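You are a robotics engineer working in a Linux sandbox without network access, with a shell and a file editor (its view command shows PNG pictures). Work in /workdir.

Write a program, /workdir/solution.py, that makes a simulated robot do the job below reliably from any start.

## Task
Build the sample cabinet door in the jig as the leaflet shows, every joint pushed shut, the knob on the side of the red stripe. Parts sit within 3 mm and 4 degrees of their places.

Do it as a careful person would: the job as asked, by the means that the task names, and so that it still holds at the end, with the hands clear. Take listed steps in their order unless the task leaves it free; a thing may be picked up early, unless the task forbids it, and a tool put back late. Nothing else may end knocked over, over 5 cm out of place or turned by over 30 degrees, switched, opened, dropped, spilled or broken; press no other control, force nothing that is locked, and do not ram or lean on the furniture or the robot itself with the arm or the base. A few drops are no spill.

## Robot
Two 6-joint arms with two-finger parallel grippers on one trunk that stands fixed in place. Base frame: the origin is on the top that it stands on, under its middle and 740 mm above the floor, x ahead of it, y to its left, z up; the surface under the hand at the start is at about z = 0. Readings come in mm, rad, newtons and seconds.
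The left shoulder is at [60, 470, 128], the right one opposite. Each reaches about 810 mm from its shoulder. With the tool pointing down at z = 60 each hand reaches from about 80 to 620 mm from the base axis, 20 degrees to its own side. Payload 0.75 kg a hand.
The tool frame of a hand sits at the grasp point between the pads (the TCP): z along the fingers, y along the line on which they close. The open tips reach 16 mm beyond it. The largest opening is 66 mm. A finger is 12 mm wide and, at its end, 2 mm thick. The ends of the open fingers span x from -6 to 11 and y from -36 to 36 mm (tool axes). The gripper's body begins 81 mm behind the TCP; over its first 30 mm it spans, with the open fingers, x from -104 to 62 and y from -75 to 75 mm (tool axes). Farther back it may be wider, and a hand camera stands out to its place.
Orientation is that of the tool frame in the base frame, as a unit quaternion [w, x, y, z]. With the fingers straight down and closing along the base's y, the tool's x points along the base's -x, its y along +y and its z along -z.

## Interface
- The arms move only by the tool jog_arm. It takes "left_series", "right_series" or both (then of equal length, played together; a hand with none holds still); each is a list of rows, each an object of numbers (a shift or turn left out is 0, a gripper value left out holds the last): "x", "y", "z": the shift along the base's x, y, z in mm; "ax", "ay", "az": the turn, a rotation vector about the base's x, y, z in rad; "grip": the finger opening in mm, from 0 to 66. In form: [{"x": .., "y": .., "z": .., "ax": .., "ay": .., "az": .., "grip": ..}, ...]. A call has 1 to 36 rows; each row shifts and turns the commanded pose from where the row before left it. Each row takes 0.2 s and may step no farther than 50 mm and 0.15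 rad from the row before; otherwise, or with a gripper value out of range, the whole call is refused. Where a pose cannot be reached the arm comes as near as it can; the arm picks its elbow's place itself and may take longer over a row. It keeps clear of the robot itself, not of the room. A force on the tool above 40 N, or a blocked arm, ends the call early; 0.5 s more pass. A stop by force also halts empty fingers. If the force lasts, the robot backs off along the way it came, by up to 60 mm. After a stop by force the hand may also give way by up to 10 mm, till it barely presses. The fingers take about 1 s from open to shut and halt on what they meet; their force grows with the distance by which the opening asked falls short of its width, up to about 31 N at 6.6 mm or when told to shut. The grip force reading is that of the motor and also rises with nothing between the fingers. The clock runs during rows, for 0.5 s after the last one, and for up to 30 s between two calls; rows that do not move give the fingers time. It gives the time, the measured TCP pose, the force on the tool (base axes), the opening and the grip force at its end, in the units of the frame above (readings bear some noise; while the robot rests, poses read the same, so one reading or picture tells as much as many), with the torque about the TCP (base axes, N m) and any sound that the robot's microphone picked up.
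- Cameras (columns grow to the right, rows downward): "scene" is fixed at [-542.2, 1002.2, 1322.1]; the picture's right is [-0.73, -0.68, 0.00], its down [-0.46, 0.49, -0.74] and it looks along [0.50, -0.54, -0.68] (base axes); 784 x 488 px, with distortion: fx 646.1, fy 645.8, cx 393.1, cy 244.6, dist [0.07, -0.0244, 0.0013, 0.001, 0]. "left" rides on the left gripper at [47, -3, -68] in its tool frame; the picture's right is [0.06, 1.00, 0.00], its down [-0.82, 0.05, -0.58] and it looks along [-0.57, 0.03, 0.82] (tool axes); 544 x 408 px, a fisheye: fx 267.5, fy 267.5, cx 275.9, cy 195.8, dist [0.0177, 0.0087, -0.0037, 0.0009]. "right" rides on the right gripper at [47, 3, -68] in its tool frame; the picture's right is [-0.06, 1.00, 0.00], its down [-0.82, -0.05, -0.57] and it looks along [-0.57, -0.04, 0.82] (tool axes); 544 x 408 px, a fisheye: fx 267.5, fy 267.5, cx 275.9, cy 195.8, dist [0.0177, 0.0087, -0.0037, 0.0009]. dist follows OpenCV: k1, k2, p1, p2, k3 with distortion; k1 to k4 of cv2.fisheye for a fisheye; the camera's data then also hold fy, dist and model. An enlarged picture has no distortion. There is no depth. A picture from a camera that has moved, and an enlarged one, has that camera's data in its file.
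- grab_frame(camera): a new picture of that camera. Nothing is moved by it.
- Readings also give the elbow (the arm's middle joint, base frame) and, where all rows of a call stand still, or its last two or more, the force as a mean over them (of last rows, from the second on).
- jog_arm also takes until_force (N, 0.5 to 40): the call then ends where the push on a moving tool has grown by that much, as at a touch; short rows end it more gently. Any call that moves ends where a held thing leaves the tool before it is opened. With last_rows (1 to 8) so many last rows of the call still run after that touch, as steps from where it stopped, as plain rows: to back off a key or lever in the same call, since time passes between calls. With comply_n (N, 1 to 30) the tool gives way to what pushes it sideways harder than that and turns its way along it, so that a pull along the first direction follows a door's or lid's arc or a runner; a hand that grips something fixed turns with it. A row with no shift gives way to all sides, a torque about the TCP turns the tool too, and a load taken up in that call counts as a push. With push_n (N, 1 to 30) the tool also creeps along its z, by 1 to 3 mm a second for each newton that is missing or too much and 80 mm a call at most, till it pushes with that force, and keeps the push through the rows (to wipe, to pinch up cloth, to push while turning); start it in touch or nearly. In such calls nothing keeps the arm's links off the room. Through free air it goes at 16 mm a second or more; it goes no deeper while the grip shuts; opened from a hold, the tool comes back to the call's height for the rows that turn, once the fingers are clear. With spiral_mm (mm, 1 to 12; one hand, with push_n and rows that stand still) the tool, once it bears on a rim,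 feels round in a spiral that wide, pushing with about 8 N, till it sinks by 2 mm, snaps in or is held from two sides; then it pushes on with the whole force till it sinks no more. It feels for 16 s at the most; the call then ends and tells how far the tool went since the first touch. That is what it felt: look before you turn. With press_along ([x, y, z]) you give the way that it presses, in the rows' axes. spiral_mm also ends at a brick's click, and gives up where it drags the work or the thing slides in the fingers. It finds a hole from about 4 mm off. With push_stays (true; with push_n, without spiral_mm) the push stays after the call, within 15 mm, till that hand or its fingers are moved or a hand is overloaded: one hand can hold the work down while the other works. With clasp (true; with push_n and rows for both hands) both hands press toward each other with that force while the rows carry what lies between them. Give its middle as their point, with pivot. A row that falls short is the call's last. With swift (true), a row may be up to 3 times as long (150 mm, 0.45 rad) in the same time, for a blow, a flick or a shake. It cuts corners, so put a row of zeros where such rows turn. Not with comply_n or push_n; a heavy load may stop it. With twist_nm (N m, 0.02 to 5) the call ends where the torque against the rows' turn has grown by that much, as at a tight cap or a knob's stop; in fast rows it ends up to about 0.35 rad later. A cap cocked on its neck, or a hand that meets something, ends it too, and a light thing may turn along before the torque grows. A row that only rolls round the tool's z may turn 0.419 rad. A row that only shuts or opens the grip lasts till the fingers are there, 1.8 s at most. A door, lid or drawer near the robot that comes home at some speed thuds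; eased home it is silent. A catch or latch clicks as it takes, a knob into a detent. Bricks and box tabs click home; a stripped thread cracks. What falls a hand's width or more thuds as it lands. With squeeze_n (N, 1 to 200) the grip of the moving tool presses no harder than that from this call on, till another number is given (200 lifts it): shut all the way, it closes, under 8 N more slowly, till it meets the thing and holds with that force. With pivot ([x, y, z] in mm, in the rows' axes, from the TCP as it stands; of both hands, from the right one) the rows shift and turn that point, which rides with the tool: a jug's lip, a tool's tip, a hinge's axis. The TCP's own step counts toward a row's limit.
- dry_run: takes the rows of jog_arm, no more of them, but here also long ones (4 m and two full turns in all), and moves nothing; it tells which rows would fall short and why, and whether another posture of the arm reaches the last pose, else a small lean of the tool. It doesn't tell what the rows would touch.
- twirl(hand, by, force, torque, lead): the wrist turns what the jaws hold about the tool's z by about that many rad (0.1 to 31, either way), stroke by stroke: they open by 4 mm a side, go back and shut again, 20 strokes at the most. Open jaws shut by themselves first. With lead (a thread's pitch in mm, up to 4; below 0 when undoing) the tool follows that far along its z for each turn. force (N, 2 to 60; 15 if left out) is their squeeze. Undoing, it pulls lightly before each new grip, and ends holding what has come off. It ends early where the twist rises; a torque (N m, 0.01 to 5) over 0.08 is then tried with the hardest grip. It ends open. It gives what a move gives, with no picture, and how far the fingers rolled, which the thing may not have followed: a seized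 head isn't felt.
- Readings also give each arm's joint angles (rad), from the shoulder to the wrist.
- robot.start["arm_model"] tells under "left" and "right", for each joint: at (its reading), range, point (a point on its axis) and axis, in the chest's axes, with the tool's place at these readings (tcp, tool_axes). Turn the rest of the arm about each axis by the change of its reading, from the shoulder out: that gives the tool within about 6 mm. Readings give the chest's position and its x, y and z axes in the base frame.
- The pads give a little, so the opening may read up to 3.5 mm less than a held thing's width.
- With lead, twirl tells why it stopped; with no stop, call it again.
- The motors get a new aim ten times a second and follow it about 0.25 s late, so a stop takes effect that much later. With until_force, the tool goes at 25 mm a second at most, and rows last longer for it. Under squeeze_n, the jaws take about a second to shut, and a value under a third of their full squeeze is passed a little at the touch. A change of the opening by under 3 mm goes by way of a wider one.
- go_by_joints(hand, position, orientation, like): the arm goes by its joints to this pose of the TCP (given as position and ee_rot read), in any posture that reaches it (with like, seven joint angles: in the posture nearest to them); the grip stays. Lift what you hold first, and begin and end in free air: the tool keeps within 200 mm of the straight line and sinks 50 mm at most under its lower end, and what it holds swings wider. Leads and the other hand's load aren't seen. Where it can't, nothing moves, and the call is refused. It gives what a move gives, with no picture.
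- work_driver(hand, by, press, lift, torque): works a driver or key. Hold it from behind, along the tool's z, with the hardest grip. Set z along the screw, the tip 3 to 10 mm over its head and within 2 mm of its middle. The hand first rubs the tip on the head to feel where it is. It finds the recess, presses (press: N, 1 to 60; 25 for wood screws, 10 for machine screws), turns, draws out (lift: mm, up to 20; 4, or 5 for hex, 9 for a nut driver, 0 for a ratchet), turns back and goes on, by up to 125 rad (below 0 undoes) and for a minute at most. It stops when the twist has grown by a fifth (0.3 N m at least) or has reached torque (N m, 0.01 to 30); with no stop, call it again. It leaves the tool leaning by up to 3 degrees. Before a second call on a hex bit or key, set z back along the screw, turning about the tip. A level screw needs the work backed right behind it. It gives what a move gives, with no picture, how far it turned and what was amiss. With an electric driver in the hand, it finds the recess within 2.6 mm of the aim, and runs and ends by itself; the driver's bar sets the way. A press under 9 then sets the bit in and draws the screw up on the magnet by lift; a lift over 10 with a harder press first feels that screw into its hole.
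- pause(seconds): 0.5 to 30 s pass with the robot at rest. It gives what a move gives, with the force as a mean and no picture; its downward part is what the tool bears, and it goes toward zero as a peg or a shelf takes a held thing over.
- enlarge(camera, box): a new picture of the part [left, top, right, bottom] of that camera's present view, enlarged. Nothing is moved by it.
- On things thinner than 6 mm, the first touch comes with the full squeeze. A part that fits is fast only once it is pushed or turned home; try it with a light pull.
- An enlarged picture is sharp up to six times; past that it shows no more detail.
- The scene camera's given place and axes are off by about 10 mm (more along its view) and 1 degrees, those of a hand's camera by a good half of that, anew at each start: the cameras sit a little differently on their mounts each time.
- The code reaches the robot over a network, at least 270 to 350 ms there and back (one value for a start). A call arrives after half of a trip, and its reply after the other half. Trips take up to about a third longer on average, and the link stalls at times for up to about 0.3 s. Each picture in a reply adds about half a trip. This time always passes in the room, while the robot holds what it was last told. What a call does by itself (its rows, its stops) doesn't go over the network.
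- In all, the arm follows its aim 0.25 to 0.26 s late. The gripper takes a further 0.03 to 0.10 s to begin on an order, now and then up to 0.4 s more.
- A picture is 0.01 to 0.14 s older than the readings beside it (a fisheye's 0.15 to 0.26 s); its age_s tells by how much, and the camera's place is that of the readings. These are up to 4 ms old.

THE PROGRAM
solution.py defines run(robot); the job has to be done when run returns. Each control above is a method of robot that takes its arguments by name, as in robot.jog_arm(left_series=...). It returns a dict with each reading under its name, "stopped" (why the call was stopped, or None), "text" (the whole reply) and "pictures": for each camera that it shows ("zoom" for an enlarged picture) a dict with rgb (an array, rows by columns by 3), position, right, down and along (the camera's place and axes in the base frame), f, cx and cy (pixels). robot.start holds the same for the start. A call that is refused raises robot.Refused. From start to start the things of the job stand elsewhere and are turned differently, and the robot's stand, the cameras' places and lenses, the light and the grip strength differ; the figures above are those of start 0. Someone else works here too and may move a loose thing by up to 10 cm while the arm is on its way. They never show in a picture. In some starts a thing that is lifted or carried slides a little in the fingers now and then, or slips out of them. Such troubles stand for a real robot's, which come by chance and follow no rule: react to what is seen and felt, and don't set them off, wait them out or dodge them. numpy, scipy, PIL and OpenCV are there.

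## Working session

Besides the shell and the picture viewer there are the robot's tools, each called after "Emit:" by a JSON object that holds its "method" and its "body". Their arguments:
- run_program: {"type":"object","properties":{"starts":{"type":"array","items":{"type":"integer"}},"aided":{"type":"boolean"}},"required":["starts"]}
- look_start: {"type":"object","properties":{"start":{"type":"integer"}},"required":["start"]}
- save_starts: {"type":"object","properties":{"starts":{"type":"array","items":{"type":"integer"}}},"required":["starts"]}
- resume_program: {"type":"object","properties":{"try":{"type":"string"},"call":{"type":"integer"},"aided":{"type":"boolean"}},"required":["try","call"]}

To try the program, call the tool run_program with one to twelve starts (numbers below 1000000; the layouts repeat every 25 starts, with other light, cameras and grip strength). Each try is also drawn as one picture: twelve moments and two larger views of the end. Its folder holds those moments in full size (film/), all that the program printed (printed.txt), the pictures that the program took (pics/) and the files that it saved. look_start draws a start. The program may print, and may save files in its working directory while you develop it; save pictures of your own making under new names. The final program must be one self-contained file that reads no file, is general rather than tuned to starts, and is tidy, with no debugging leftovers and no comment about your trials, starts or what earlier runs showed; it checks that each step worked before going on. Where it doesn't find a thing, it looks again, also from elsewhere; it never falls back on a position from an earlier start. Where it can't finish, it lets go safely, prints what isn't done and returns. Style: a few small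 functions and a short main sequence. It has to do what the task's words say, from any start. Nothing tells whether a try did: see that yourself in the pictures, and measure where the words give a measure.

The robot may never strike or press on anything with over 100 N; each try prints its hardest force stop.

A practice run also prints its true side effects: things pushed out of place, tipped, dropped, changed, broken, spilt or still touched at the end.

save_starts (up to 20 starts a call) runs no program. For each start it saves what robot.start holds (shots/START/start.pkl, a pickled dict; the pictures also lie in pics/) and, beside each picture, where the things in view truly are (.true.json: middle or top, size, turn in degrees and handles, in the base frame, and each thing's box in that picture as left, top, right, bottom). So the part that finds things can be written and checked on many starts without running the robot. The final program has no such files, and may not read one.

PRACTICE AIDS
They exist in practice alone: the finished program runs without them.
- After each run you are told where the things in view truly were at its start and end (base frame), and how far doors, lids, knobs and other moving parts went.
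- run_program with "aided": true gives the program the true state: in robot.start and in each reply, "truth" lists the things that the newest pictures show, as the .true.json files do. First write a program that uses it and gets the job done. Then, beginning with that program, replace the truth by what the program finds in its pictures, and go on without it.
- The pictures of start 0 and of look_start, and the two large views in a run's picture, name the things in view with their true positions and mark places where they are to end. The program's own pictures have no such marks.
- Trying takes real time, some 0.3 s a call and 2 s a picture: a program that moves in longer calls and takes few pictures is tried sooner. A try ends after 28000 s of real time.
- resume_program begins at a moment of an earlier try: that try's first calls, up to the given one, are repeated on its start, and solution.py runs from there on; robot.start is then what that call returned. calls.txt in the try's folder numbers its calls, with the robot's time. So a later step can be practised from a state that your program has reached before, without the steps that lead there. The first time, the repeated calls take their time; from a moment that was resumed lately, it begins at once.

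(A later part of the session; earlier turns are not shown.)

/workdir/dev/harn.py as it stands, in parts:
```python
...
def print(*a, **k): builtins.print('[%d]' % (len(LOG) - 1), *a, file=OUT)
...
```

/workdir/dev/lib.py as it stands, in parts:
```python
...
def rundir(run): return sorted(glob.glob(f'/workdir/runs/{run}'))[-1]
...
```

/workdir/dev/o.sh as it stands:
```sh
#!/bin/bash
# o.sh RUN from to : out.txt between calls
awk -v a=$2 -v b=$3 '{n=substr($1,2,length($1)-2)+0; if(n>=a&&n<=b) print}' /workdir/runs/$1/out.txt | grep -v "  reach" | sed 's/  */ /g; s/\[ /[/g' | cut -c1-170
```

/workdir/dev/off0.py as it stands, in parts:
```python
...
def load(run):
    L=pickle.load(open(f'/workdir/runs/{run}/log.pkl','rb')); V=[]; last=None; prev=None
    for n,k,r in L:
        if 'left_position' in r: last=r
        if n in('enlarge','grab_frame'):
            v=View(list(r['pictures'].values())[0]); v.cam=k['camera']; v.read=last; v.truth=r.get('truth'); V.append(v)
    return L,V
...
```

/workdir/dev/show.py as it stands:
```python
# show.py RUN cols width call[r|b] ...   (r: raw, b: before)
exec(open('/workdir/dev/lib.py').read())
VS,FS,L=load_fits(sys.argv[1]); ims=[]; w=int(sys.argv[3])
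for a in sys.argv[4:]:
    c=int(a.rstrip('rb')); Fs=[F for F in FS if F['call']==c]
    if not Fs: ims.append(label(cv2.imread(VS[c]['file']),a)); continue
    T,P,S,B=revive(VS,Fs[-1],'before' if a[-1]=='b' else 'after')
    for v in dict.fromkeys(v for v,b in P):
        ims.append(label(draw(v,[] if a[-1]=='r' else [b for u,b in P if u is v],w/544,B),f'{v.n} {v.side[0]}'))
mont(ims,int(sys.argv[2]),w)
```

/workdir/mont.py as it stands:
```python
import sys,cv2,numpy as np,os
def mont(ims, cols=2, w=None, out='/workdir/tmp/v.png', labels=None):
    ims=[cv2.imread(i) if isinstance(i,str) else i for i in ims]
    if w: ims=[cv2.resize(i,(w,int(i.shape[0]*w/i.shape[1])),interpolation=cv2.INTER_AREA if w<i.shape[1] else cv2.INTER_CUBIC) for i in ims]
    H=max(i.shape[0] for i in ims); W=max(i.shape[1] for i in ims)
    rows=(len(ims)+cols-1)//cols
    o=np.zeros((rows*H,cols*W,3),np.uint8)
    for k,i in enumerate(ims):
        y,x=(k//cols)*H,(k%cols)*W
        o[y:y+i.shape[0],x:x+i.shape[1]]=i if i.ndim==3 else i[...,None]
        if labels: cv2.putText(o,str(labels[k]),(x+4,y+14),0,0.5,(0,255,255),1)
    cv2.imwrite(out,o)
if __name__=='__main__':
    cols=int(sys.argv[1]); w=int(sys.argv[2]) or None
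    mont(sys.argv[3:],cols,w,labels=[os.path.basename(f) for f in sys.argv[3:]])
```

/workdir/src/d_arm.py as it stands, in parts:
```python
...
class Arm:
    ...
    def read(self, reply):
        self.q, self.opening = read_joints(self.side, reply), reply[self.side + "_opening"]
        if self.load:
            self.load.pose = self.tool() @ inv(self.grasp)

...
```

```bash
cd /workdir && for s in 105 106 109; do echo == $s; dev/o.sh 016_start$s 560 700; done
```

```text
== 105
[580] lowered [-0.2 2.5 7.3 -0.6 -1.1 -0.5] [6. 6. 17.]
[592] measure 0.66 [0.57 0.65 0.65 0.69 0.53] [1.4 -0.7 -7. 0. -1.5 0. ] [0.8 -0.6 158.5 0. -1.6 0.3]
[601] measure 0.68 [0.59 0.64 0.67 0.69 0.64] [-0.2 -0.3 0.1 -0. -0.1 -0.1] [1.5 -0.3 164.1 -0. -0.2 -0.2]
[644] lowered [-1.6 3.3 0.6 -0.7 -1.1 0. ] [5. 7. 13.]
[646] pressed [-2.2 7.8 1.1 -1.6 -1.9 0.4] [13. 14. 4.]
[657] measure 0.48 [0.61 0.65 0.71 0.66 0.68] [-0. -0. -0.3 0. -0. 0. ] [-0. -0. -0.3 0. -0. 0. ]
[657] CK advance 657
[660] sight panel 0.73 [0.1 1. -1. -0.4 -0.1 0.1]
[662] sight panel 0.74 [-0. 0.6 0.1 0.5 0.1 -0. ]
[689] grip right 6 4.7 [0.78 -0.23 0.93 -0. 0. 0.01] [0. 0. 0.] [-0.26 0. -0.97]
[690] held 0.65 [0.6 0.5 0.3 -0.5 0.4 0.2]
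[694] sight panel 0.0 [0. 0. -0. -0. -0. 0.]
[694] sight panel 0.38 [-3. 0.9 -1.3 0.2 0.9 0.2]
[694] Trouble: the panel is not where it was.
[696] CK advance 696
[700] sight panel 0.0 [0. 0. -0. -0. 0. 0.]
[700] sight panel 0.51 [-3.5 2.4 -1.1 -0.1 0.5 0.4]
== 106
[575] lowered [-0.9 1.3 -0.8 -0.7 -0.7 -0.6] [7. -3. 21.]
[577] pressed [-1.5 0.2 -0.9 -0.9 -1.3 -0.7] [8. -6. 5.]
[588] measure 0.57 [0.64 0.64 0.66 0.59 0.67] [-0.1 0. 0.7 0. 0.1 0. ] [-0.1 0. 0.7 0. 0.1 0. ]
[588] CK advance 588
[590] sight panel 0.76 [-0. -2.2 -0.6 1. 0.2 0. ]
[594] sight panel 0.76 [0.1 0.1 0.3 0. 0. -0. ]
[607] grip right 6 5.3 [0.84 -0.67 -1.08 0. 0. 0. ] [0. 0. 48.] [0. 0. -1.]
[608] held 0.73 [-0.4 0.1 0.2 0.3 -0.1 0.1]
[612] sight panel 0.46 [-1.1 -1.2 0.3 -0.5 0.3 -0.4]
[612] sight panel 0.58 [0.4 10. -0.6 -2.2 2.9 -4.4]
[614] sight panel 0.45 [-0.2 0.4 0.4 0.2 -0. -0. ]
[614] sight panel 0.58 [-1.9 -2.9 -2.3 0.2 -0.5 -3.9]
[628] grip left 6 0.0 [25.54 4.87 -9.67 0.01 -0.05 0. ] [0. 0. -48.] [-0.26 0. 0.97]
[628] Trouble: the fingers did not meet the panel.
[633] CK advance 633
[637] sight panel 0.2 [-0.1 0.3 0.3 0.1 -0.1 0.1]
[637] sight panel 0.44 [3.7 -1. 2.1 0.5 -1.7 1.1]
[637] Trouble: the panel is not where it was.
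[639] CK advance 639
[643] sight panel 0.19 [-0.4 -0.3 0.3 -0.1 0. -0.1]
[643] sight panel 0.49 [2.9 3.3 0.2 0.4 1.7 -4.6]
[646] sight panel 0.33 [-0. -2. -0.1 -0.3 0. -0.7]
[646] sight panel 0.56 [-2.3 1.6 2.7 -1.9 0.9 -4. ]
[661] grip left 6 0.0 [25.81 6.51 -11.18 0.01 -0.05 0. ] [0. 0. -48.] [-0.26 0. 0.97]
[661] Trouble: the fingers did not meet the panel.
[666] CK advance 666
[670] sight panel 0.2 [-0.1 0.5 0.3 0.1 0. 0.1]
[670] sight panel 0.57 [-3.2 7.3 -1.2 2.2 1.4 -4.2]
[673] sight panel 0.26 [0.1 -1. 0.1 -0.1 -0.1 -0.6]
[673] sight panel 0.56 [-2.5 -6.1 0.6 -0.6 0.8 -1.6]
[687] grip left 6 0.1 [2.79 -0.28 -2.87 -0. -0.01 0. ] [0. 0. -48.] [-0.26 0. 0.97]
[687] Trouble: the fingers did not meet the panel.
[692] CK advance 692
[696] sight panel 0.26 [-0.4 0. 0.4 0. 0.1 0.1]
[696] sight panel 0.58 [-1.1 12.7 2.6 -2.5 1.6 -8.4]
[700] sight panel 0.44 [-0.8 0.3 1.7 -0.4 0.1 -0.4]
[700] sight panel 0.49 [-0.5 -0.3 1.6 -1.5 0.4 -1.3]
== 109
[560] lowered [-0.7 0.1 1. -0.2 -0.6 -0.2] [5. 4. 15.]
[562] pressed [-1.3 2.7 1.1 -0.1 -1. -0.1] [6. 9. -1.]
[573] measure 0.5 [0.61 0.67 0.69 0.69 0.7 ] [-0. 0.1 -0.9 0. 0.1 -0. ] [-0. 0.1 -0.9 0. 0.1 -0. ]
[573] CK advance 573
[576] sight panel 0.67 [-0.5 0.2 0.8 -0.3 -0.2 0. ]
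[578] sight panel 0.72 [0.1 -0.1 -0.2 0. 0. -0. ]
[604] grip right 6 4.9 [0.74 0.16 1.24 -0.01 -0. 0. ] [0. 0. 0.] [-0.26 0. -0.97]
[605] held 0.61 [0.4 -0.4 -1.4 -0.7 -0. 0.1]
[609] sight panel 0.59 [0.7 4.8 -0.1 0.3 -0.4 0.3]
[611] sight panel 0.43 [0.1 1.8 0.2 0.7 0. -0.1]
[611] sight panel 0.6 [1.1 2.4 2.2 0.8 -0.2 1.1]
[626] grip left 6 5.2 [1.16 0.45 0.72 -0.01 0. 0. ] [0. 0. -48.] [-0.26 0. 0.97]
[627] held 0.23 [0.3 0.2 -0.1 0.1 0. -0.2]
[632] CK panel 632
[641] measure 0.22 [0.64 0.66 0.61 0.7 0.6 0.62] [-2.8 1. -5.3 0.9 -0.4 -0.2] [-0.9 -1.3 -170.5 0.7 -0.5 0. ]
[641] measure 0.25 [0.63 0.66 0.62 0.7 0.6 0.63] [15.4 1. -6.7 0.7 8.7 -0.5] [17.3 -1.3 -171.9 0.5 8.5 -0.3]
[641] Trouble: the panel is not where it should be.
[643] CK advance 643
[645] CK panel 645
[654] measure 0.24 [0.66 0.63 0.63 0.68 0.6 0.55] [-4.4 0.1 -1.4 0.3 -0.1 0.3] [-4.5 -1.1 -163.8 0.6 -0. 0.5]
[654] measure 0.26 [0.67 0.63 0.63 0.68 0.59 0.56] [-4.4 0.7 -1.5 0.7 -0.4 0.6] [-4.5 -0.6 -163.8 1. -0.3 0.7]
[654] Trouble: the panel is not where it should be.
[656] CK advance 656
[658] CK panel 658
[666] measure 0.17 [0.66 0.61 0.6 0.69 0.61 0.52] [0.5 -0.2 -3. 0. -0.1 -0.1] [1.8 -2.7 -165. 0.2 0.1 0.4]
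[666] measure 0.24 [0.63 0.59 0.59 0.68 0.61 0.53] [16.4 1.2 1.5 0.1 2.3 0.5] [17.7 -1.1 -160.6 0.3 2.5 1. ]
[666] Trouble: the panel is not where it should be.
[668] CK advance 668
[670] CK panel 670
[679] measure 0.13 [0.65 0.62 0.55 0.69 0.57 0.44] [-1.2 -3.3 -2.3 -1.3 0.9 0. ] [-0.7 -5.1 -166.6 -1.4 0.9 0.2]
[679] measure 0.15 [0.61 0.64 0.55 0.69 0.59 0.53] [2.1 2.4 -2.7 1.7 -3.3 0.2] [2.7 0.6 -166.9 1.6 -3.2 0.4]
[679] Trouble: the panel is not where it should be.
[681] CK advance 681
[683] CK panel 683
[692] measure 0.26 [0.64 0.65 0.6 0.7 0.61 0.52] [-1.1 -0.7 -5.8 1. -0.2 -0.9] [0.7 -3. -168.8 1.4 -0. -0.7]
[692] measure 0.27 [0.64 0.64 0.58 0.7 0.6 0.51] [-1.1 -0.6 -7.4 1. 1.1 -0.8] [0.7 -2.9 -170.4 1.4 1.2 -0.6]
[692] Trouble: the panel is not where it should be.
[694] CK advance 694
[696] CK panel 696
```

```bash
cd /workdir && python dev/show.py 016_start105 4 400 690 694 694r 700 && cp tmp/v.png tmp/v1.png && python dev/show.py 016_start106 4 400 608 612 614 614r && cp tmp/v.png tmp/v2.png && python dev/show.py 016_start109 4 400 605 609 611 627 && python -c "
import cv2,numpy as np
cv2.imwrite('tmp/v.png',np.vstack([cv2.imread('tmp/'+f+'.png') for f in ('v1','v2','v')]))"
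```

```text
(no output)
```

View /workdir/tmp/v.png

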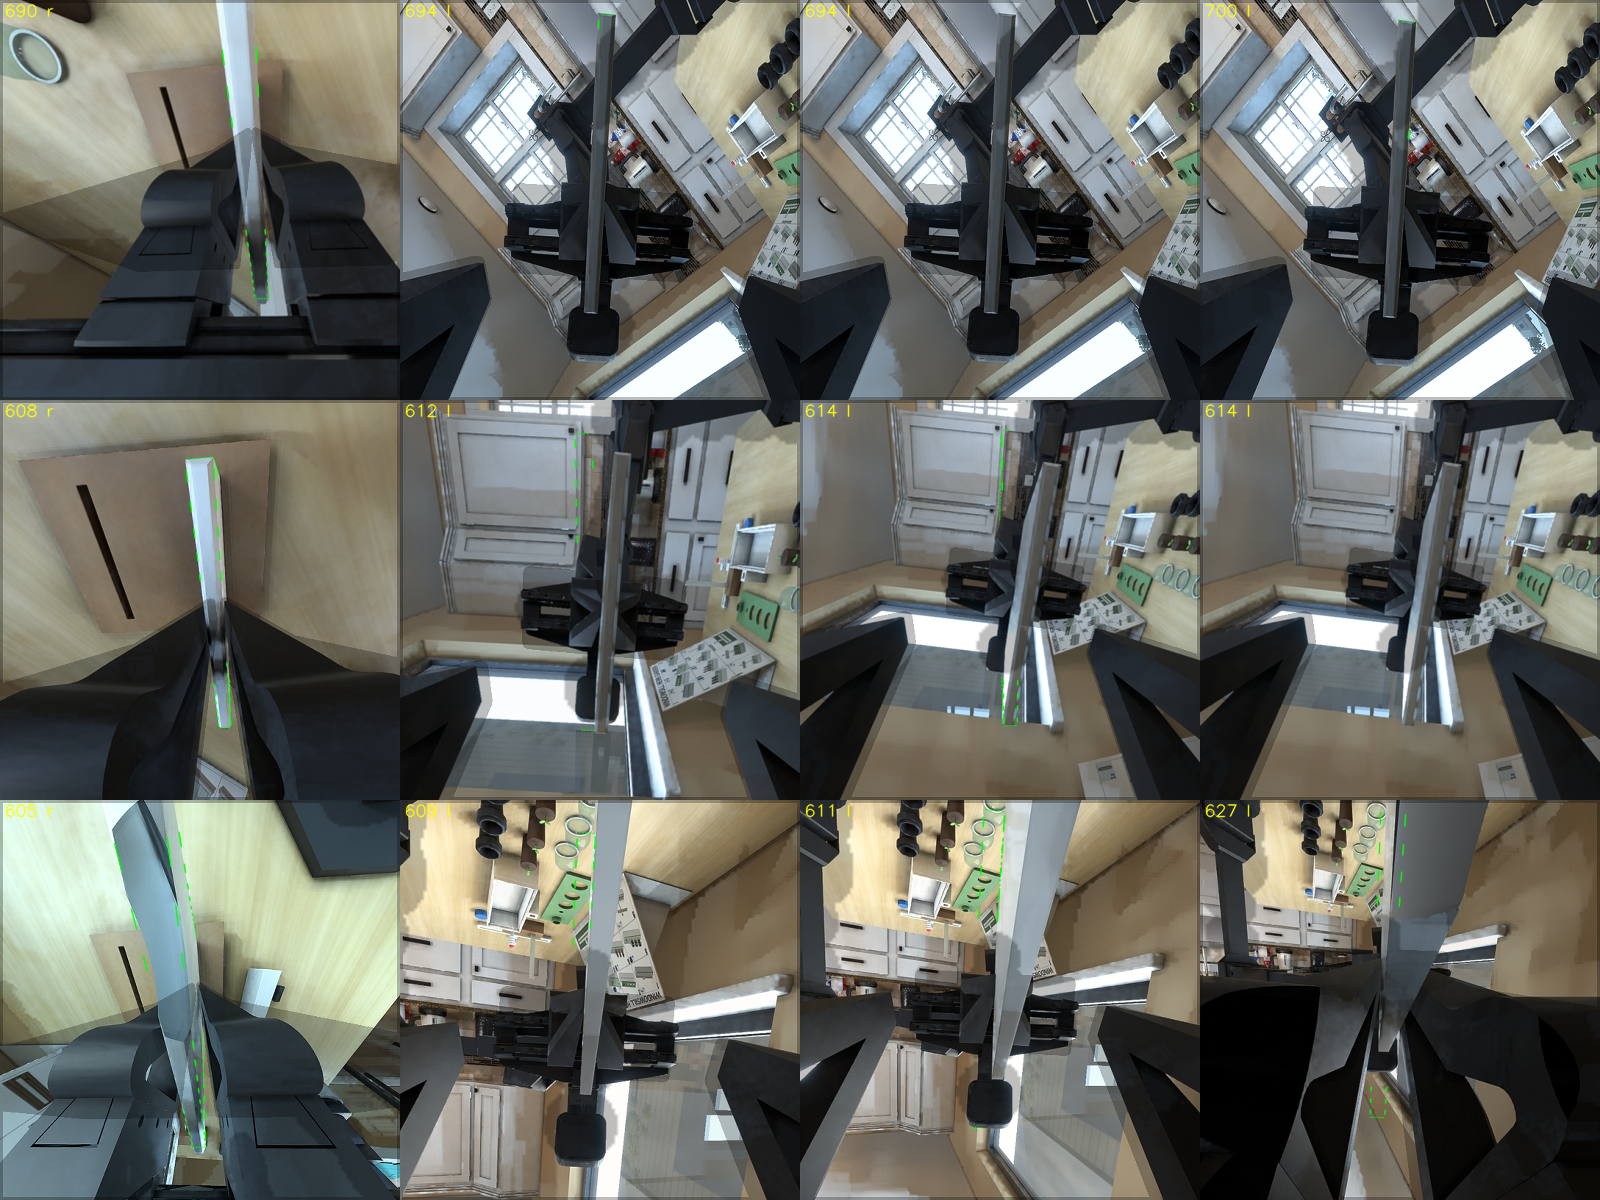

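```bash
cd /workdir && python dev/show.py 016_start103 4 400 534 591 && cat dev/acc.py && python dev/acc.py 016_start100 016_start102 016_start103 016_start104 016_start105 016_start108 016_start110 | tail -70
```

```text
# acc.py RUN... : error of measure() fits against truth, in the jig frame
exec(open('/workdir/dev/lib.py').read())
def true_jig(J):
    x,y=J[:2,3]; yaw=np.arctan2(J[1,0],J[0,0])
    return shift(round((x-10)/50)*50+10,round((y+20)/50)*50-20)@turn(Z,np.sign(yaw)*PI/2)
def truth_at(L,call,name,near):
    c=[t for t in L[call][2].get('truth') or [] if name.split()[-1] in t['name'].split()[-1] and name in t['name']]
    return min(c,key=lambda t:norm(near-t['centre'])) if c else None
def centre(b): return carry(b.pose,(b.shape.corners.min(0)+b.shape.corners.max(0))/2+([0,-.5,0] if b.shape is KNOB_STILE else 0))
def errors(L,F,T):
    jig=[b for b in T if isinstance(b,Body) and b.shape is JIG][0]; part=T[F['slacks'][-1][0][0]]; JT=true_jig(jig.pose)
    t=truth_at(L,F['call'],part.name,centre(part))
    if t is None: return part,None,None
    true=carry(inv(JT),np.array(t['centre'],float)); return part,carry(inv(jig.pose),centre(part))-true,true
if __name__=='__main__':
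  for run in sys.argv[1:]:
    VS,FS,L=load_fits(run); first=True
    for F in FS:
        if len(F['slacks'])<3: continue
        T=[Body(t[0],eval(t[1]),P) if isinstance(t,tuple) else None for t,P in zip(F['things'],F['after'])]
        T0=[Body(t[0],eval(t[1]),P) if isinstance(t,tuple) else None for t,P in zip(F['things'],F['before'])]
        jig=[b for b in T if b and b.shape is JIG][0]
        if first: print(run,'jig err',(step_between(true_jig(jig.pose),jig.pose)*[1,1,1,57,57,57]).round(1)); first=False
        part,e,true=errors(L,F,T); e0=errors(L,F,T0)[1]
        if e is not None: print(F['call'],part.name[:9].ljust(9),len(F['slacks']),'true',true.round(),'prior err',e0.round(1),'fit err',e.round(1))
429 panel     4 true [ 64.   0. 267.] prior err [ 1.9 -0.2  9.9] fit err [ 1.3 -0.4  1.5]
438 panel     4 true [ 64.   1. 272.] prior err [ 1.  -0.5  1.3] fit err [ 1.2 -0.5  1.1]
494 panel     3 true [ 67.  -1. 112.] prior err [-2.  1.  0.] fit err [-2.   1.  -0.7]
530 panel     4 true [-64.  -3. 272.] prior err [-0.1  0.9  3.5] fit err [0.4 0.5 0.9]
540 panel     4 true [-65.  -1. 275.] prior err [-0.1  0.4  1.3] fit err [-0.2  0.5  0.4]
596 panel     3 true [-63.  -1. 112.] prior err [-2.  1.  0.] fit err [-2.   1.3 -2.4]
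627 knob stil 4 true [  1. -11. 229.] prior err [-0.7  0.5  0.7] fit err [-0.1  0.4  0.3]
651 knob stil 3 true [  1. -10. 192.] prior err [-1.   0.5  0. ] fit err [-0.9  0.1 -0.4]
016_start105 jig err [ 6.  -3.   0.   0.  -0.  -0.2]
172 plain sti 4 true [-5. -1. 77.] prior err [ 3.9  0.6 -4. ] fit err [ 1.   0.9 -0.1]
182 plain sti 4 true [-1. -1. 73.] prior err [0.4 1.  0.2] fit err [-0.2  0.1  0.2]
206 plain sti 3 true [ 0.  0. 32.] prior err [0. 0. 0.] fit err [-0.2 -0.2 -0.3]
267 end rail  4 true [-131.   -4.  149.] prior err [ 1.2  3.5 -0.9] fit err [-0.4  1.4  0.4]
276 end rail  4 true [-130.   -1.  149.] prior err [0.2 0.9 0.3] fit err [ 0.3 -0.4 -0.1]
300 end rail  3 true [-129.    0.  112.] prior err [-1.  0.  0.] fit err [-1.1  0.3  0. ]
368 end rail  4 true [133.  -2. 149.] prior err [-3.3  1.8 -0.2] fit err [-0.7 -0.1  0.4]
377 end rail  4 true [130.   0. 150.] prior err [-0.7 -0.3  0.2] fit err [-0.8 -0.6  0.1]
403 end rail  3 true [131.   0. 112.] prior err [-1.  0.  0.] fit err [-2.6  0.8  1.7]
464 middle ra 4 true [  1.  -1. 146.] prior err [-1.3  0.9  3.5] fit err [-0.7  0.5  0.7]
472 middle ra 4 true [  2.  -1. 147.] prior err [-1.5  0.4  0. ] fit err [-1.4  0.4  0. ]
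497 middle ra 3 true [  1.   0. 112.] prior err [-1.  0. -0.] fit err [-1.1  0.5  0.1]
529 panel     4 true [ 65.  -1. 275.] prior err [ 0.5  2.  -0.9] fit err [-0.3 -0.4  1.3]
538 panel     4 true [ 67.   0. 273.] prior err [-0.6 -0.5  1.7] fit err [-1.3 -0.6  1.6]
592 panel     4 true [ 65.   0. 270.] prior err [ 0.6 -0.1  7.4] fit err [-0.8  0.6  0.5]
601 panel     4 true [ 64.   0. 275.] prior err [-0.7  0.   1.1] fit err [-0.5  0.3  1.1]
657 panel     3 true [ 67.   0. 112.] prior err [-2.  0.  0.] fit err [-2.   0.  -0.3]
016_start108 jig err [-2.3  0.9  0.  -0.  -0.   0.3]
239 plain sti 4 true [-2.  2. 78.] prior err [ 1.5 -0.6 -2.9] fit err [ 0.1  0.1 -0.1]
248 plain sti 4 true [ 0.  0. 73.] prior err [ 0.2  0.1 -0.5] fit err [ 0.1 -0.7 -1. ]
270 plain sti 3 true [ 0.  0. 32.] prior err [0. 0. 0.] fit err [-0.3  0.2 -0.1]
335 end rail  4 true [-133.   -1.  151.] prior err [ 1.3  1.3 -1.9] fit err [ 0.4 -0.  -0.3]
360 end rail  3 true [-130.    0.  112.] prior err [0. 0. 0.] fit err [-0.3  0.3  0.5]
426 end rail  4 true [129.   0. 149.] prior err [ 0.8  0.4 -0.2] fit err [-0.1 -0.3  0.3]
436 end rail  4 true [129.  -1. 149.] prior err [0.3 0.6 0.8] fit err [0.3 0.1 0.6]
459 end rail  3 true [130.   1. 112.] prior err [ 0. -1.  0.] fit err [ 0.3 -0.5  0.9]
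524 middle ra 4 true [  2.  -1. 150.] prior err [-1.8 -0.  -0.6] fit err [-1.   0.4  0.3]
533 middle ra 4 true [  0.   1. 149.] prior err [-0.6 -0.2  0.5] fit err [-0.5 -0.7  1.1]
559 middle ra 3 true [  1.   0. 112.] prior err [-1.  0.  0.] fit err [-0.7  0.   0.2]
591 panel     4 true [ 65.   0. 275.] prior err [ 0.4  0.1 -1.3] fit err [-0.4 -1.2  0.3]
648 panel     3 true [ 67.   0. 112.] prior err [-2.  0.  0.] fit err [-2.4 -0.4 -0.5]
683 panel     4 true [-66.  -2. 277.] prior err [ 0.8  1.3 -1.7] fit err [-0.4  0.3  0. ]
693 panel     4 true [-64.   1. 275.] prior err [-0.8  0.3 -0.4] fit err [-1.2 -0.1  0.6]
749 panel     3 true [-63.   0. 112.] prior err [-2.  0.  0.] fit err [-2.   0.  -0.8]
781 knob stil 4 true [  1. -10. 231.] prior err [0.3 1.2 0.1] fit err [-0.5  0.1  0. ]
805 knob stil 3 true [  1. -10. 192.] prior err [-1.   0.5  0. ] fit err [-0.7  0.   0.1]
016_start110 jig err [-1.2  1.9  0.  -0.  -0.   0.2]
279 plain sti 4 true [-7. -2. 75.] prior err [ 5.7  1.8 -0.5] fit err [-0.1  0.6 -0.4]
290 plain sti 4 true [ 1.  0. 74.] prior err [ 0.5  0.6 -0.7] fit err [-0.1 -1.6 -0.3]
299 plain sti 4 true [ 2.  2. 74.] prior err [-0.6 -1.4 -1. ] fit err [-0.   0.9 -1.3]
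308 plain sti 4 true [ 1.  0. 74.] prior err [-0.2  0.6 -0.3] fit err [-0.6 -1.6 -0.4]
329 plain sti 3 true [ 0.  0. 32.] prior err [-0. -0.  0.] fit err [-0.7 -0.6 -0.1]
392 end rail  4 true [132.  -1. 147.] prior err [-1.5  0.1  0.3] fit err [ 1.1  0.3 -0.6]
401 end rail  4 true [128.  -1. 150.] prior err [ 1.9  0.8 -0.5] fit err [0.  0.9 0.4]
410 end rail  4 true [132.  -1. 147.] prior err [-0.7  0.6  0.4] fit err [-0.4  0.4 -0.3]
435 end rail  3 true [131.   0. 112.] prior err [-1. -0. -0.] fit err [-0.4  0.4  0.4]
525 end rail  4 true [-132.    1.  143.] prior err [ 2.1 -1.8  6.3] fit err [ 0.4 -0.2  1.5]
535 end rail  4 true [-129.    1.  148.] prior err [0.4 0.3 1. ] fit err [-1.  -0.1 -0. ]
559 end rail  3 true [-129.    0.  112.] prior err [-1.  0. -0.] fit err [-1.1 -0.1  0.5]
622 middle ra 4 true [  3.   0. 144.] prior err [-1.4 -0.9  4.8] fit err [-0.2  0.7 -0.4]
631 middle ra 4 true [  2.  -1. 149.] prior err [-1.2  0.7 -0. ] fit err [-1.5  0.5 -0.1]
655 middle ra 3 true [  1.   0. 112.] prior err [-1.  0. -0.] fit err [-1.2  0.5  0. ]
689 panel     4 true [ 67.   0. 274.] prior err [-1.5 -0.4 -0.4] fit err [-0.7 -0.   0.9]
745 panel     3 true [ 67.   0. 112.] prior err [-2. -0. -0.] fit err [-2.   0.1 -0.9]
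814 panel     4 true [-57.  -1. 280.] prior err [-7.9  2.5 -4.6] fit err [-1.4  0.2  0.4]
824 panel     4 true [-64.  -1. 273.] prior err [-0.9  0.6  0.6] fit err [-0.7  1.1  0.3]
880 panel     3 true [-66. -10. 112.] prior err [ 1. 10.  0.] fit err [ 0.9 10.  -0.2]
880 panel     3 true [-66. -10. 112.] prior err [ 1. 10.  0.] fit err [-0.2  6.2  0.9]
910 knob stil 4 true [  1. -12. 229.] prior err [-1.2  1.9  1.2] fit err [-0.1 -0.8 -0.1]
920 knob stil 4 true [  0.  -9. 230.] prior err [ 0.2 -0.4 -0.3] fit err [-0.7 -0.9 -0.6]
943 knob stil 3 true [ -1.  -9. 192.] prior err [ 1.  -0.5  0. ] fit err [ 0.7 -0.7  0. ]
```

View /workdir/tmp/v.png

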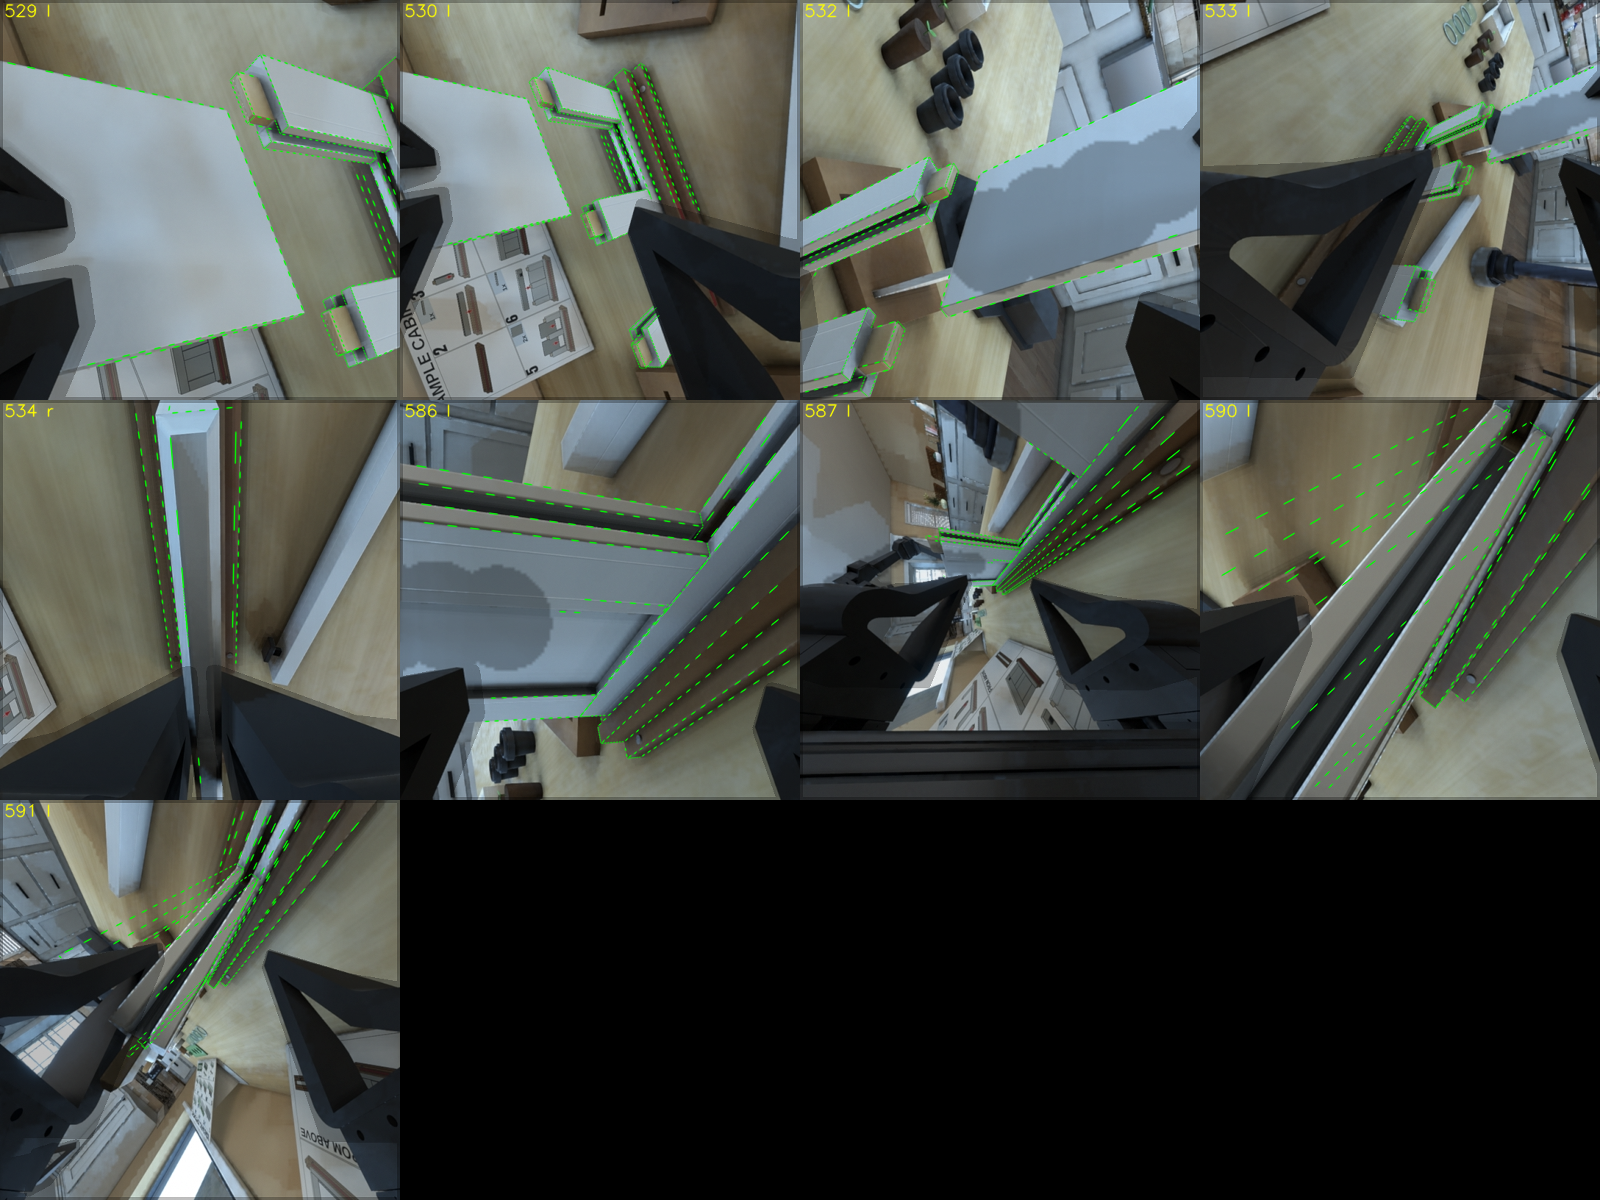

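```bash
cd /workdir && cat > tmp/t40.py <<'EOF'
exec(open('/workdir/dev/lib.py').read())
run=sys.argv[1]; a,b=int(sys.argv[2]),int(sys.argv[3])
L=pickle.load(open(rundir(run)+'/log.pkl','rb'))
for i in range(a,b+1):
    n,k,r=L[i]
    if n=='jog_arm':
        s='left' if 'left_series' in k else 'right'
        extra=[x for x in r if 'reach' in x or 'leant' in x]
        print(i,s,len(k[s+'_series']),np.round(r[s+'_position']),np.round(r[s+'_force']),np.delete(r[s+'_joint angles'],2).round(2),r['stopped'],extra)
    else:
        print(i,n,[(t['name'][:7],t['centre'],t['tilt'],t['yaw']) for t in r.get('truth') or [] if any(w in t['name'] for w in sys.argv[4:])])
EOF
python tmp/t40.py 016_start103 577 591 'end rail' 'door panel'; python tmp/t40.py 016_start110 868 881 'door panel'; dev/o.sh 016_start110 860 950
```

```text
577 right 3 [308. -88. 171.] [ 7.  6. 17.] [ 0.92  0.21  1.51  0.18  1.24 -0.72] None []
578 right 5 [306. -89. 171.] [10. 14. 14.] [ 0.92  0.21  1.52  0.19  1.24 -0.72] None []
579 right 2 [306. -89. 171.] [ 4.  5. -3.] [ 0.92  0.21  1.52  0.18  1.24 -0.71] None []
580 right 2 [306. -88. 171.] [-4. -4. -2.] [ 0.92  0.21  1.52  0.19  1.24 -0.72] None []
581 right 11 [ 303. -111.  257.] [ 1.  2. -1.] [ 0.89  0.13  1.34  0.18  1.5  -0.71] None []
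582 right 2 [ 303. -112.  257.] [-1. -2. -3.] [ 0.89  0.13  1.34  0.18  1.5  -0.71] None []
583 right 17 [ 299. -396.  381.] [-1.  1. -1.] [ 0.32 -0.59  1.67 -0.03  1.52  0.02] None []
584 left 20 [402.  34. 279.] [-22.  14.  -7.] [0.56 0.71 0.74 1.2  1.7  1.08] None []
585 left 19 [400.  41. 120.] [-5.  3. -4.] [ 0.57  0.95  0.81  1.1   1.77 -0.23] None []
586 enlarge [('end rai', [310.0, 110.0, 112.0], 180, -90.0), ('end rai', [309.0, -151.0, 112.0], 0, 90.0), ('door pa', [182.0, -250.0, 72.0], 2, -127.0), ('door pa', [309.0, -87.0, 112.0], 0, -90.0)]
587 enlarge [('end rai', [310.0, 110.0, 112.0], 180, -90.0), ('end rai', [309.0, -151.0, 112.0], 0, 90.0), ('door pa', [182.0, -250.0, 72.0], 2, -127.0), ('door pa', [309.0, -87.0, 112.0], 0, -90.0)]
588 left 25 [403.  29. 272.] [ 2.  0. -5.] [0.59 0.95 0.26 1.17 1.87 0.26] None ['left hand out of reach, approached as far as the arm can']
589 left 24 [339. -16. 121.] [-4. -1.  3.] [ 0.84  0.72  0.96  0.64  1.45 -0.49] None []
590 enlarge [('end rai', [320.0, 110.0, 113.0], 173, -90.0), ('end rai', [325.0, -151.0, 112.0], 11, 90.0), ('door pa', [182.0, -250.0, 72.0], 2, -127.0), ('door pa', [325.0, -87.0, 111.0], 11, -90.0)]
591 enlarge [('end rai', [320.0, 110.0, 113.0], 173, -90.0), ('end rai', [325.0, -151.0, 113.0], 11, 90.0), ('door pa', [182.0, -250.0, 72.0], 2, -127.0), ('door pa', [325.0, -87.0, 111.0], 11, -90.0)]
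868 left 2 [305. 104. 166.] [ 10. -13.  -1.] [ 0.92  0.13  1.63  0.15  1.15 -0.69] None []
869 left 2 [304. 106. 167.] [ 10. -13.   1.] [ 0.92  0.13  1.64  0.15  1.15 -0.69] None []
870 left 11 [303. 133. 257.] [-2.  2. -4.] [ 0.87  0.03  1.46  0.15  1.42 -0.69] None []
871 left 2 [303. 133. 257.] [-3.  2. -4.] [ 0.87  0.03  1.46  0.15  1.42 -0.69] None []
872 left 16 [300. 397. 381.] [ 3. -3.  3.] [ 0.31 -0.59  1.68 -0.02  1.51  0.01] None []
873 right 28 [399. -31. 124.] [-0. -1. -1.] [ 0.61  0.92  0.75  0.98  1.74 -0.5 ] None []
874 enlarge [('door pa', [310.0, 96.0, 112.0], 180, -90.0), ('door pa', [310.0, -35.0, 112.0], 0, -90.0)]
875 enlarge [('door pa', [310.0, 96.0, 112.0], 180, -90.0), ('door pa', [310.0, -35.0, 112.0], 0, -90.0)]
876 right 30 [ 519. -212.  313.] [15.  4.  2.] [0.22 0.8  0.28 0.99 1.95 0.12] None ['right hand out of reach, approached as far as the arm can']
877 right 30 [ 480. -173.  292.] [-1. -1.  4.] [ 0.39  0.8   0.19  0.7   2.07 -0.08] None ['right hand out of reach, approached as far as the arm can']
878 right 29 [372. -73. 165.] [ -5. -12.  -2.] [ 1.11  0.51  1.14 -0.55  1.52 -0.74] None []
879 enlarge [('door pa', [300.0, 96.0, 112.0], 173, -90.0), ('door pa', [299.0, -36.0, 112.0], 8, -90.0)]
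880 enlarge [('door pa', [300.0, 96.0, 112.0], 173, -90.0), ('door pa', [299.0, -36.0, 112.0], 8, -90.0)]
881 right 22 [ 300. -394.  378.] [2. 0. 1.] [ 0.32 -0.59  1.68 -0.02  1.51  0.03] None []
[866] lowered [2.3 -1.6 -0.3 -0.1 -1. -0. ] [4. -6. 11.]
[868] pressed [4. -5.1 -1.1 0.4 -1.6 0.4] [10. -13. -1.]
[880] measure 0.18 [0.66 0.42 0.14 0.43 0.39 0.31] [0.1 -0. 0.2 0.1 0.1 -0.2] [0.1 -0. 0.2 0.1 0.1 -0.2]
[880] measure 0.55 [0.66 0.42 0.13 0.43 0.39 0.31] [1.2 -3.8 -0.9 0.3 -0.5 -0.6] [1.2 -3.8 -0.9 0.3 -0.5 -0.6]
[880] CK advance 880
[883] sight knob stile 0.71 [-0.6 -0. 1.7 -0.9 -0. -0.1]
[886] sight knob stile 0.71 [-0. -0.1 -0.4 -0.1 0.1 0. ]
[898] grip left 19 18.6 [0.23 0.4 0.46 -0. -0. 0. ] [0. 0. 9.] [0.26 0. -0.97]
[899] held 0.67 [-0. -2.2 -0.2 0.4 -0.2 0.4]
[901] CK knob stile 901
[910] measure 0.72 [0.62 0.63 0.67 0.63 0.61 0.46 0.47] [1. -2.7 -1.1 0.9 -0.3 0.6] [0.8 -3.3 37. 0.8 -0.6 0.7]
[920] measure 0.72 [0.62 0.63 0.64 0.62 0.58 0.5 0.47] [-0.9 -0.5 -0.2 0.2 -0.1 -0.1] [-0.7 -0.4 37.5 0.1 -0.4 -0.4]
[931] lowered [-1.2 -1.1 -0.4 0.4 -1. 0.4] [11. -18. 9.]
[933] pressed [-1.3 -1.4 -0.6 0.6 -1.7 0.4] [4. -6. 1.]
[943] measure 0.72 [0.61 0.58 0.73 0.68 0.51 0. 0. ] [-0.3 -0.2 0.1 0.7 0. -0.1] [-0.3 -0.2 0.1 0.7 0. -0.1]
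[944] END sim 2343.1 cpu 158 MB 366 pics 248
```

```bash
cd /workdir && cat > dev/moves.py <<'EOF'
# moves.py RUN word : when did things named so move in the truth
exec(open('/workdir/dev/lib.py').read())
for run in sys.argv[2:]:
    L=pickle.load(open(rundir(run)+'/log.pkl','rb')); last={}
    for i,(n,k,r) in enumerate(L):
        for t in r.get('truth') or []:
            if any(w in t['name'] for w in sys.argv[1].split(',')):
                v=np.r_[t['centre'],t['yaw'],t['tilt']]; o=last.get(t['name'])
                if o is not None and abs(v-o[0]).max()>1.5: print(run,o[1],'->',i,t['name'],o[0],v)
                last[t['name']]=v,i
EOF
python dev/moves.py holder,leaflet,jig 016_start1{00,01,02,03,04,05,06,07,08,09,10,11} | cut -c1-150; echo; dev/o.sh 016_start106 120 140; dev/o.sh 016_start109 150 165;  grep -h Trouble runs/016_start1{00,08,10}/out.txt; dev/o.sh 016_start100 100 190
```

```text
016_start101 270 -> 271 door leaflet [607.  36. 133. -88.   0.] [609.  36. 133. -88.   0.]
016_start109 606 -> 607 panel holder [ 277. -254.   13.  -87.    0.] [ 248. -235.   13.  -84.    0.]

[130] measure 0.7 [0.61] [0.7 0.3 0.3 -0.8 0.1 0.1] [0.7 0.3 0.3 -0.8 0.1 0.1]
[130] CK advance 130
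[133] sight end rail 0.72 [0.1 0.3 0.7 0.3 0.4 -0.1]
[135] sight end rail 0.01 [-0.2 -0.2 -0. 0. -0. -0. ]
[135] sight end rail 0.01 [1.1 -2.6 0.3 0.4 -1.1 0.1]
[135] Trouble: the end rail is not where it was.
[155] measure 0.73 [0.63] [-0.5 -0. -0.1 0.2 0. -0. ] [-0.5 -0. -0.1 0.2 0. -0. ]
[155] CK advance 155
[158] sight end rail 0.74 [-0.3 0.6 -0.6 0.1 -0.1 0.2]
[161] sight end rail 0.13 [0.5 0.1 0.9 -0.2 -0.3 -0. ]
[161] sight end rail 0.2 [-7.8 -1.1 -1.2 -0.3 -0.4 -0.7]
[161] Trouble: the end rail is not where it was.
[209] Trouble: no grip suits the plain stile.
[184] Trouble: no grip suits the plain stile.
[67] Trouble: there is no room to grip the end rail.
[127] Trouble: there is no room to grip the end rail.
[186] Trouble: there is no room to grip the end rail.
[100] CK advance 100
[102] sight plain stile 0.7 [1.1 0.3 -1.6 0.2 -0.4 -0.1]
[105] sight plain stile 0.69 [0.3 0.1 -0. -0. -0.1 0.2]
[116] grip left 19 18.6 [-0.07 0.17 2.04 0. -0. -0. ] [0. 0. 9.] [0. 0. -1.]
[117] held 0.67 [0.1 -1.3 0.3 0.3 -0. -0. ]
[121] sight plain stile 0.74 [-3.9 -2.2 4.4 0.3 0.4 -0.2]
[124] sight plain stile 0.71 [0.1 -0.2 -0.6 -0.1 -0.1 -0.2]
[135] grip right 40 39.5 [-0.31 -1.77 1.33 -0. -0. 0. ] [-40. 0. 0.] [0.5 -0.87 0. ]
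[136] held 0.71 [-0. 0.4 0.3 -0.1 -1.5 0.1]
[143] sight plain stile 0.7 [-0.8 1.6 -2.5 -0.4 -0.7 0.1]
[147] sight plain stile 0.67 [0.1 -0.2 -0.3 0.3 0.1 -0.1]
[158] grip left 19 18.6 [0.98 0.87 2.43 -0. 0. -0.01] [0. 0. 9.] [0. 0. -1.]
[159] held 0.63 [-0.1 -0.6 0.6 -0.1 -0.2 -0.9]
[166] sight plain stile 0.74 [-2.1 -2. 3.3 0.2 -0.9 -0.1]
[169] sight plain stile 0.72 [-0.1 0.2 -0. 0. -0. -0.1]
[181] grip right 40 39.5 [0.99 0.76 0.95 -0. 0. -0.01] [-40. 0. 0.] [0.5 -0.87 0. ]
[182] held 0.7 [-0.2 0.1 -0.7 0.1 0.4 -0. ]
[189] sight plain stile 0.68 [-1.6 2.2 -4.1 0.4 0.2 -0.2]
```

```bash
cd /workdir && dev/o.sh 016_start100 190 260; dev/o.sh 016_start108 90 240 | grep -v sight; dev/o.sh 016_start110 60 270 | grep -v "search\|side\|sight"; python tmp/t40.py 016_start109 603 609 panel; python tmp/t40.py 016_start101 264 273 leaflet; grep -h "^start\|slip\|moved" runs/016_start106/printed.txt | head
```

```text
[191] sight plain stile 0.69 [-0.7 -0.5 -1.7 0. 0.6 -0.1]
[204] grip left 19 18.4 [1.32 0.95 -0.02 0. 0.01 -0. ] [0. 0. 9.] [0. 0. -1.]
[205] held 0.62 [-0.2 -0.6 0.8 -0.1 0.3 -0.7]
[209] Trouble: no grip suits the plain stile.
[211] CK advance 211
[212] CK plain stile 212
[222] measure 0.7 [0.68] [5.7 -0.3 4.2 0. -0.1 -0.2] [5.5 -0.4 44.7 -0.1 0.2 -0.4]
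[232] measure 0.71 [0.67] [0.6 0.4 -0. 0.8 -0.1 -0.1] [-0.2 0.3 39. 0.6 -0.1 -0.1]
[240] lowered [0.6 0.4 0.8 -0.2 0.3 -0.1] [-10. 16. 9.]
[242] pressed [0.6 0.5 0.9 -0.3 0.5 -0.2] [5. -9. -1.]
[252] measure 0.74 [0.68] [0.3 0.2 0. 0.7 -0.1 0.1] [0.3 0.2 0. 0.7 -0.1 0.1]
[252] CK advance 252
[255] sight end rail 0.72 [0.2 0. 0.2 -0.3 0. 0.8]
[258] sight end rail 0.63 [-0.2 0.1 -0. -0.1 0. -0.1]
[109] grip left 19 18.3 [0.49 -0.38 0.98 0. 0. -0. ] [-50. 0. -9.] [0.87 0. 0.5 ]
[110] held 0.6 [0.1 0. 0.2 -0. 0.1 0. ]
[132] grip right 19 18.7 [2.7 -2. 4.3 0. 0.01 -0. ] [0. 0. 9.] [0. 0. -1.]
[133] held 0.56 [0. 0. 0.1 0.2 -0.2 0.1]
[155] grip left 40 39.5 [0.56 -2.15 -0.2 0.01 0. -0.01] [-40. 0. 0.] [0.5 -0.87 0. ]
[156] held 0.72 [-0.3 -1.5 1.7 0.3 -0.6 -0.7]
[179] grip right 19 18.8 [-2.06 -2.91 4.44 0.01 -0. 0. ] [0. 0. 9.] [0. 0. -1.]
[180] held 0.66 [-0.2 -0.4 -0.7 -0.1 -0. -1.9]
[184] Trouble: no grip suits the plain stile.
[186] CK advance 186
[202] grip left 40 39.4 [-0.47 0.53 0.88 -0.01 -0. -0. ] [-40. 0. 0.] [0.26 -0.97 0. ]
[203] held 0.67 [0.1 -0.4 1.2 0.2 1. -0.2]
[224] grip right 19 18.7 [1.07 -1.43 0.87 0. 0. 0.01] [0. 0. 9.] [0. 0. -1.]
[225] held 0.64 [0.1 -0.6 1.2 0.3 0. -1.6]
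[230] CK plain stile 230
[239] measure 0.68 [0.71] [1.4 -0.8 2.8 -0.3 1.1 -0.7] [1.9 -2.1 45.9 -0.5 0.8 -0.7]
[67] rails [[0.72, 0.93], [0.33, 0.01], [0.33, 0.71]]
[67] CK advance 67
[67] Trouble: there is no room to grip the end rail.
[115] stiles [[[1.03, 0.0, -0.12, -0.01], [0.01, 0.01, 0.33, 0.33]], [[-0.03, 0.07, -0.12, -0.08], [0.66, 0.66, 0.33, 0.33]]]
[127] rails [[0.33, 0.01], [0.72, 1.04], [0.33, 0.68]]
[127] CK advance 127
[127] Trouble: there is no room to grip the end rail.
[175] stiles [[[0.03, 1.05, -0.01, -0.12], [0.01, 0.01, 0.33, 0.33]], [[-0.02, 0.09, -0.12, -0.07], [0.66, 0.66, 0.33, 0.33]]]
[186] rails [[1.08, 0.73], [0.33, 0.01], [0.68, 0.33]]
[186] CK advance 186
[186] Trouble: there is no room to grip the end rail.
[234] stiles [[[1.04, 0.01, -0.11, -0.01], [0.01, 0.01, 0.33, 0.33]], [[-0.02, 0.09, -0.12, -0.06], [0.66, 0.66, 0.33, 0.33]]]
[245] rails [[1.06, 0.72], [0.33, 0.01], [0.32, 0.75]]
[245] CK advance 245
[264] grip left 19 18.6 [0.02 0.11 0.36 -0. -0. -0. ] [0. 0. 9.] [0. 0. -1.]
[265] held 0.66 [0.1 -1.2 0.1 -0.1 0. -0.1]
[268] CK plain stile 268
603 right 2 [ 231. -252.   78.] [ 4.  9. -3.] [ 1.02  0.    2.12 -0.17  1.23 -0.54] None []
604 right 2 [ 231. -252.   78.] [5. 9. 0.] [ 1.02  0.    2.12 -0.17  1.23 -0.54] None []
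605 enlarge [('door pa', [231.0, -255.0, 72.0], 2, -87.0), ('door pa', [309.0, -37.0, 112.0], 0, -90.0), ('panel h', [278.0, -253.0, 13.0], 0, -87.0)]
606 right 11 [ 230. -254.  148.] [-2. -2. -5.] [ 1.02 -0.11  1.99 -0.16  1.47 -0.58] None []
607 right 21 [257. -46. 418.] [ 2.  1. -2.] [ 0.74 -0.03  1.56  1.41  1.16 -1.47] None []
608 left 15 [216.  84. 454.] [-1. -2.  1.] [ 1.13 -0.35  1.56  0.18  0.8  -0.18] None []
609 enlarge [('door pa', [237.0, 12.0, 388.0], 61, -74.0), ('door pa', [309.0, -37.0, 112.0], 0, -90.0), ('panel h', [248.0, -235.0, 13.0], 0, -84.0)]
264 left 3 [486. 271.  38.] [-11.   4.   2.] [0.31 0.45 1.62 0.35 1.   1.74] None []
265 left 3 [487. 270.  32.] [-13.   5.   1.] [0.31 0.47 1.61 0.35 1.   1.74] None []
266 left 3 [488. 268.  31.] [-2.  2.  4.] [0.32 0.47 1.61 0.36 0.99 1.74] None []
267 left 3 [485. 268.  25.] [-1.  1.  4.] [0.32 0.48 1.62 0.36 0.98 1.74] None []
268 left 3 [487. 267.  23.] [-13.   5.   3.] [0.32 0.49 1.61 0.36 0.98 1.74] None []
269 left 3 [489. 266.  21.] [ 4. -2.  5.] [0.32 0.49 1.62 0.37 0.96 1.73] None []
270 left 2 [488. 266.  21.] [ 9. -3.  0.] [0.32 0.49 1.62 0.37 0.96 1.73] None []
271 left 2 [488. 266.  21.] [10. -3.  1.] [0.32 0.49 1.62 0.37 0.96 1.73] None []
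272 enlarge [('door le', [609.0, 36.0, 133.0], 0, -88.0)]
273 left 11 [488. 265.  89.] [ 3. -2. -1.] [0.32 0.4  1.52 0.33 1.15 1.79] None []
```

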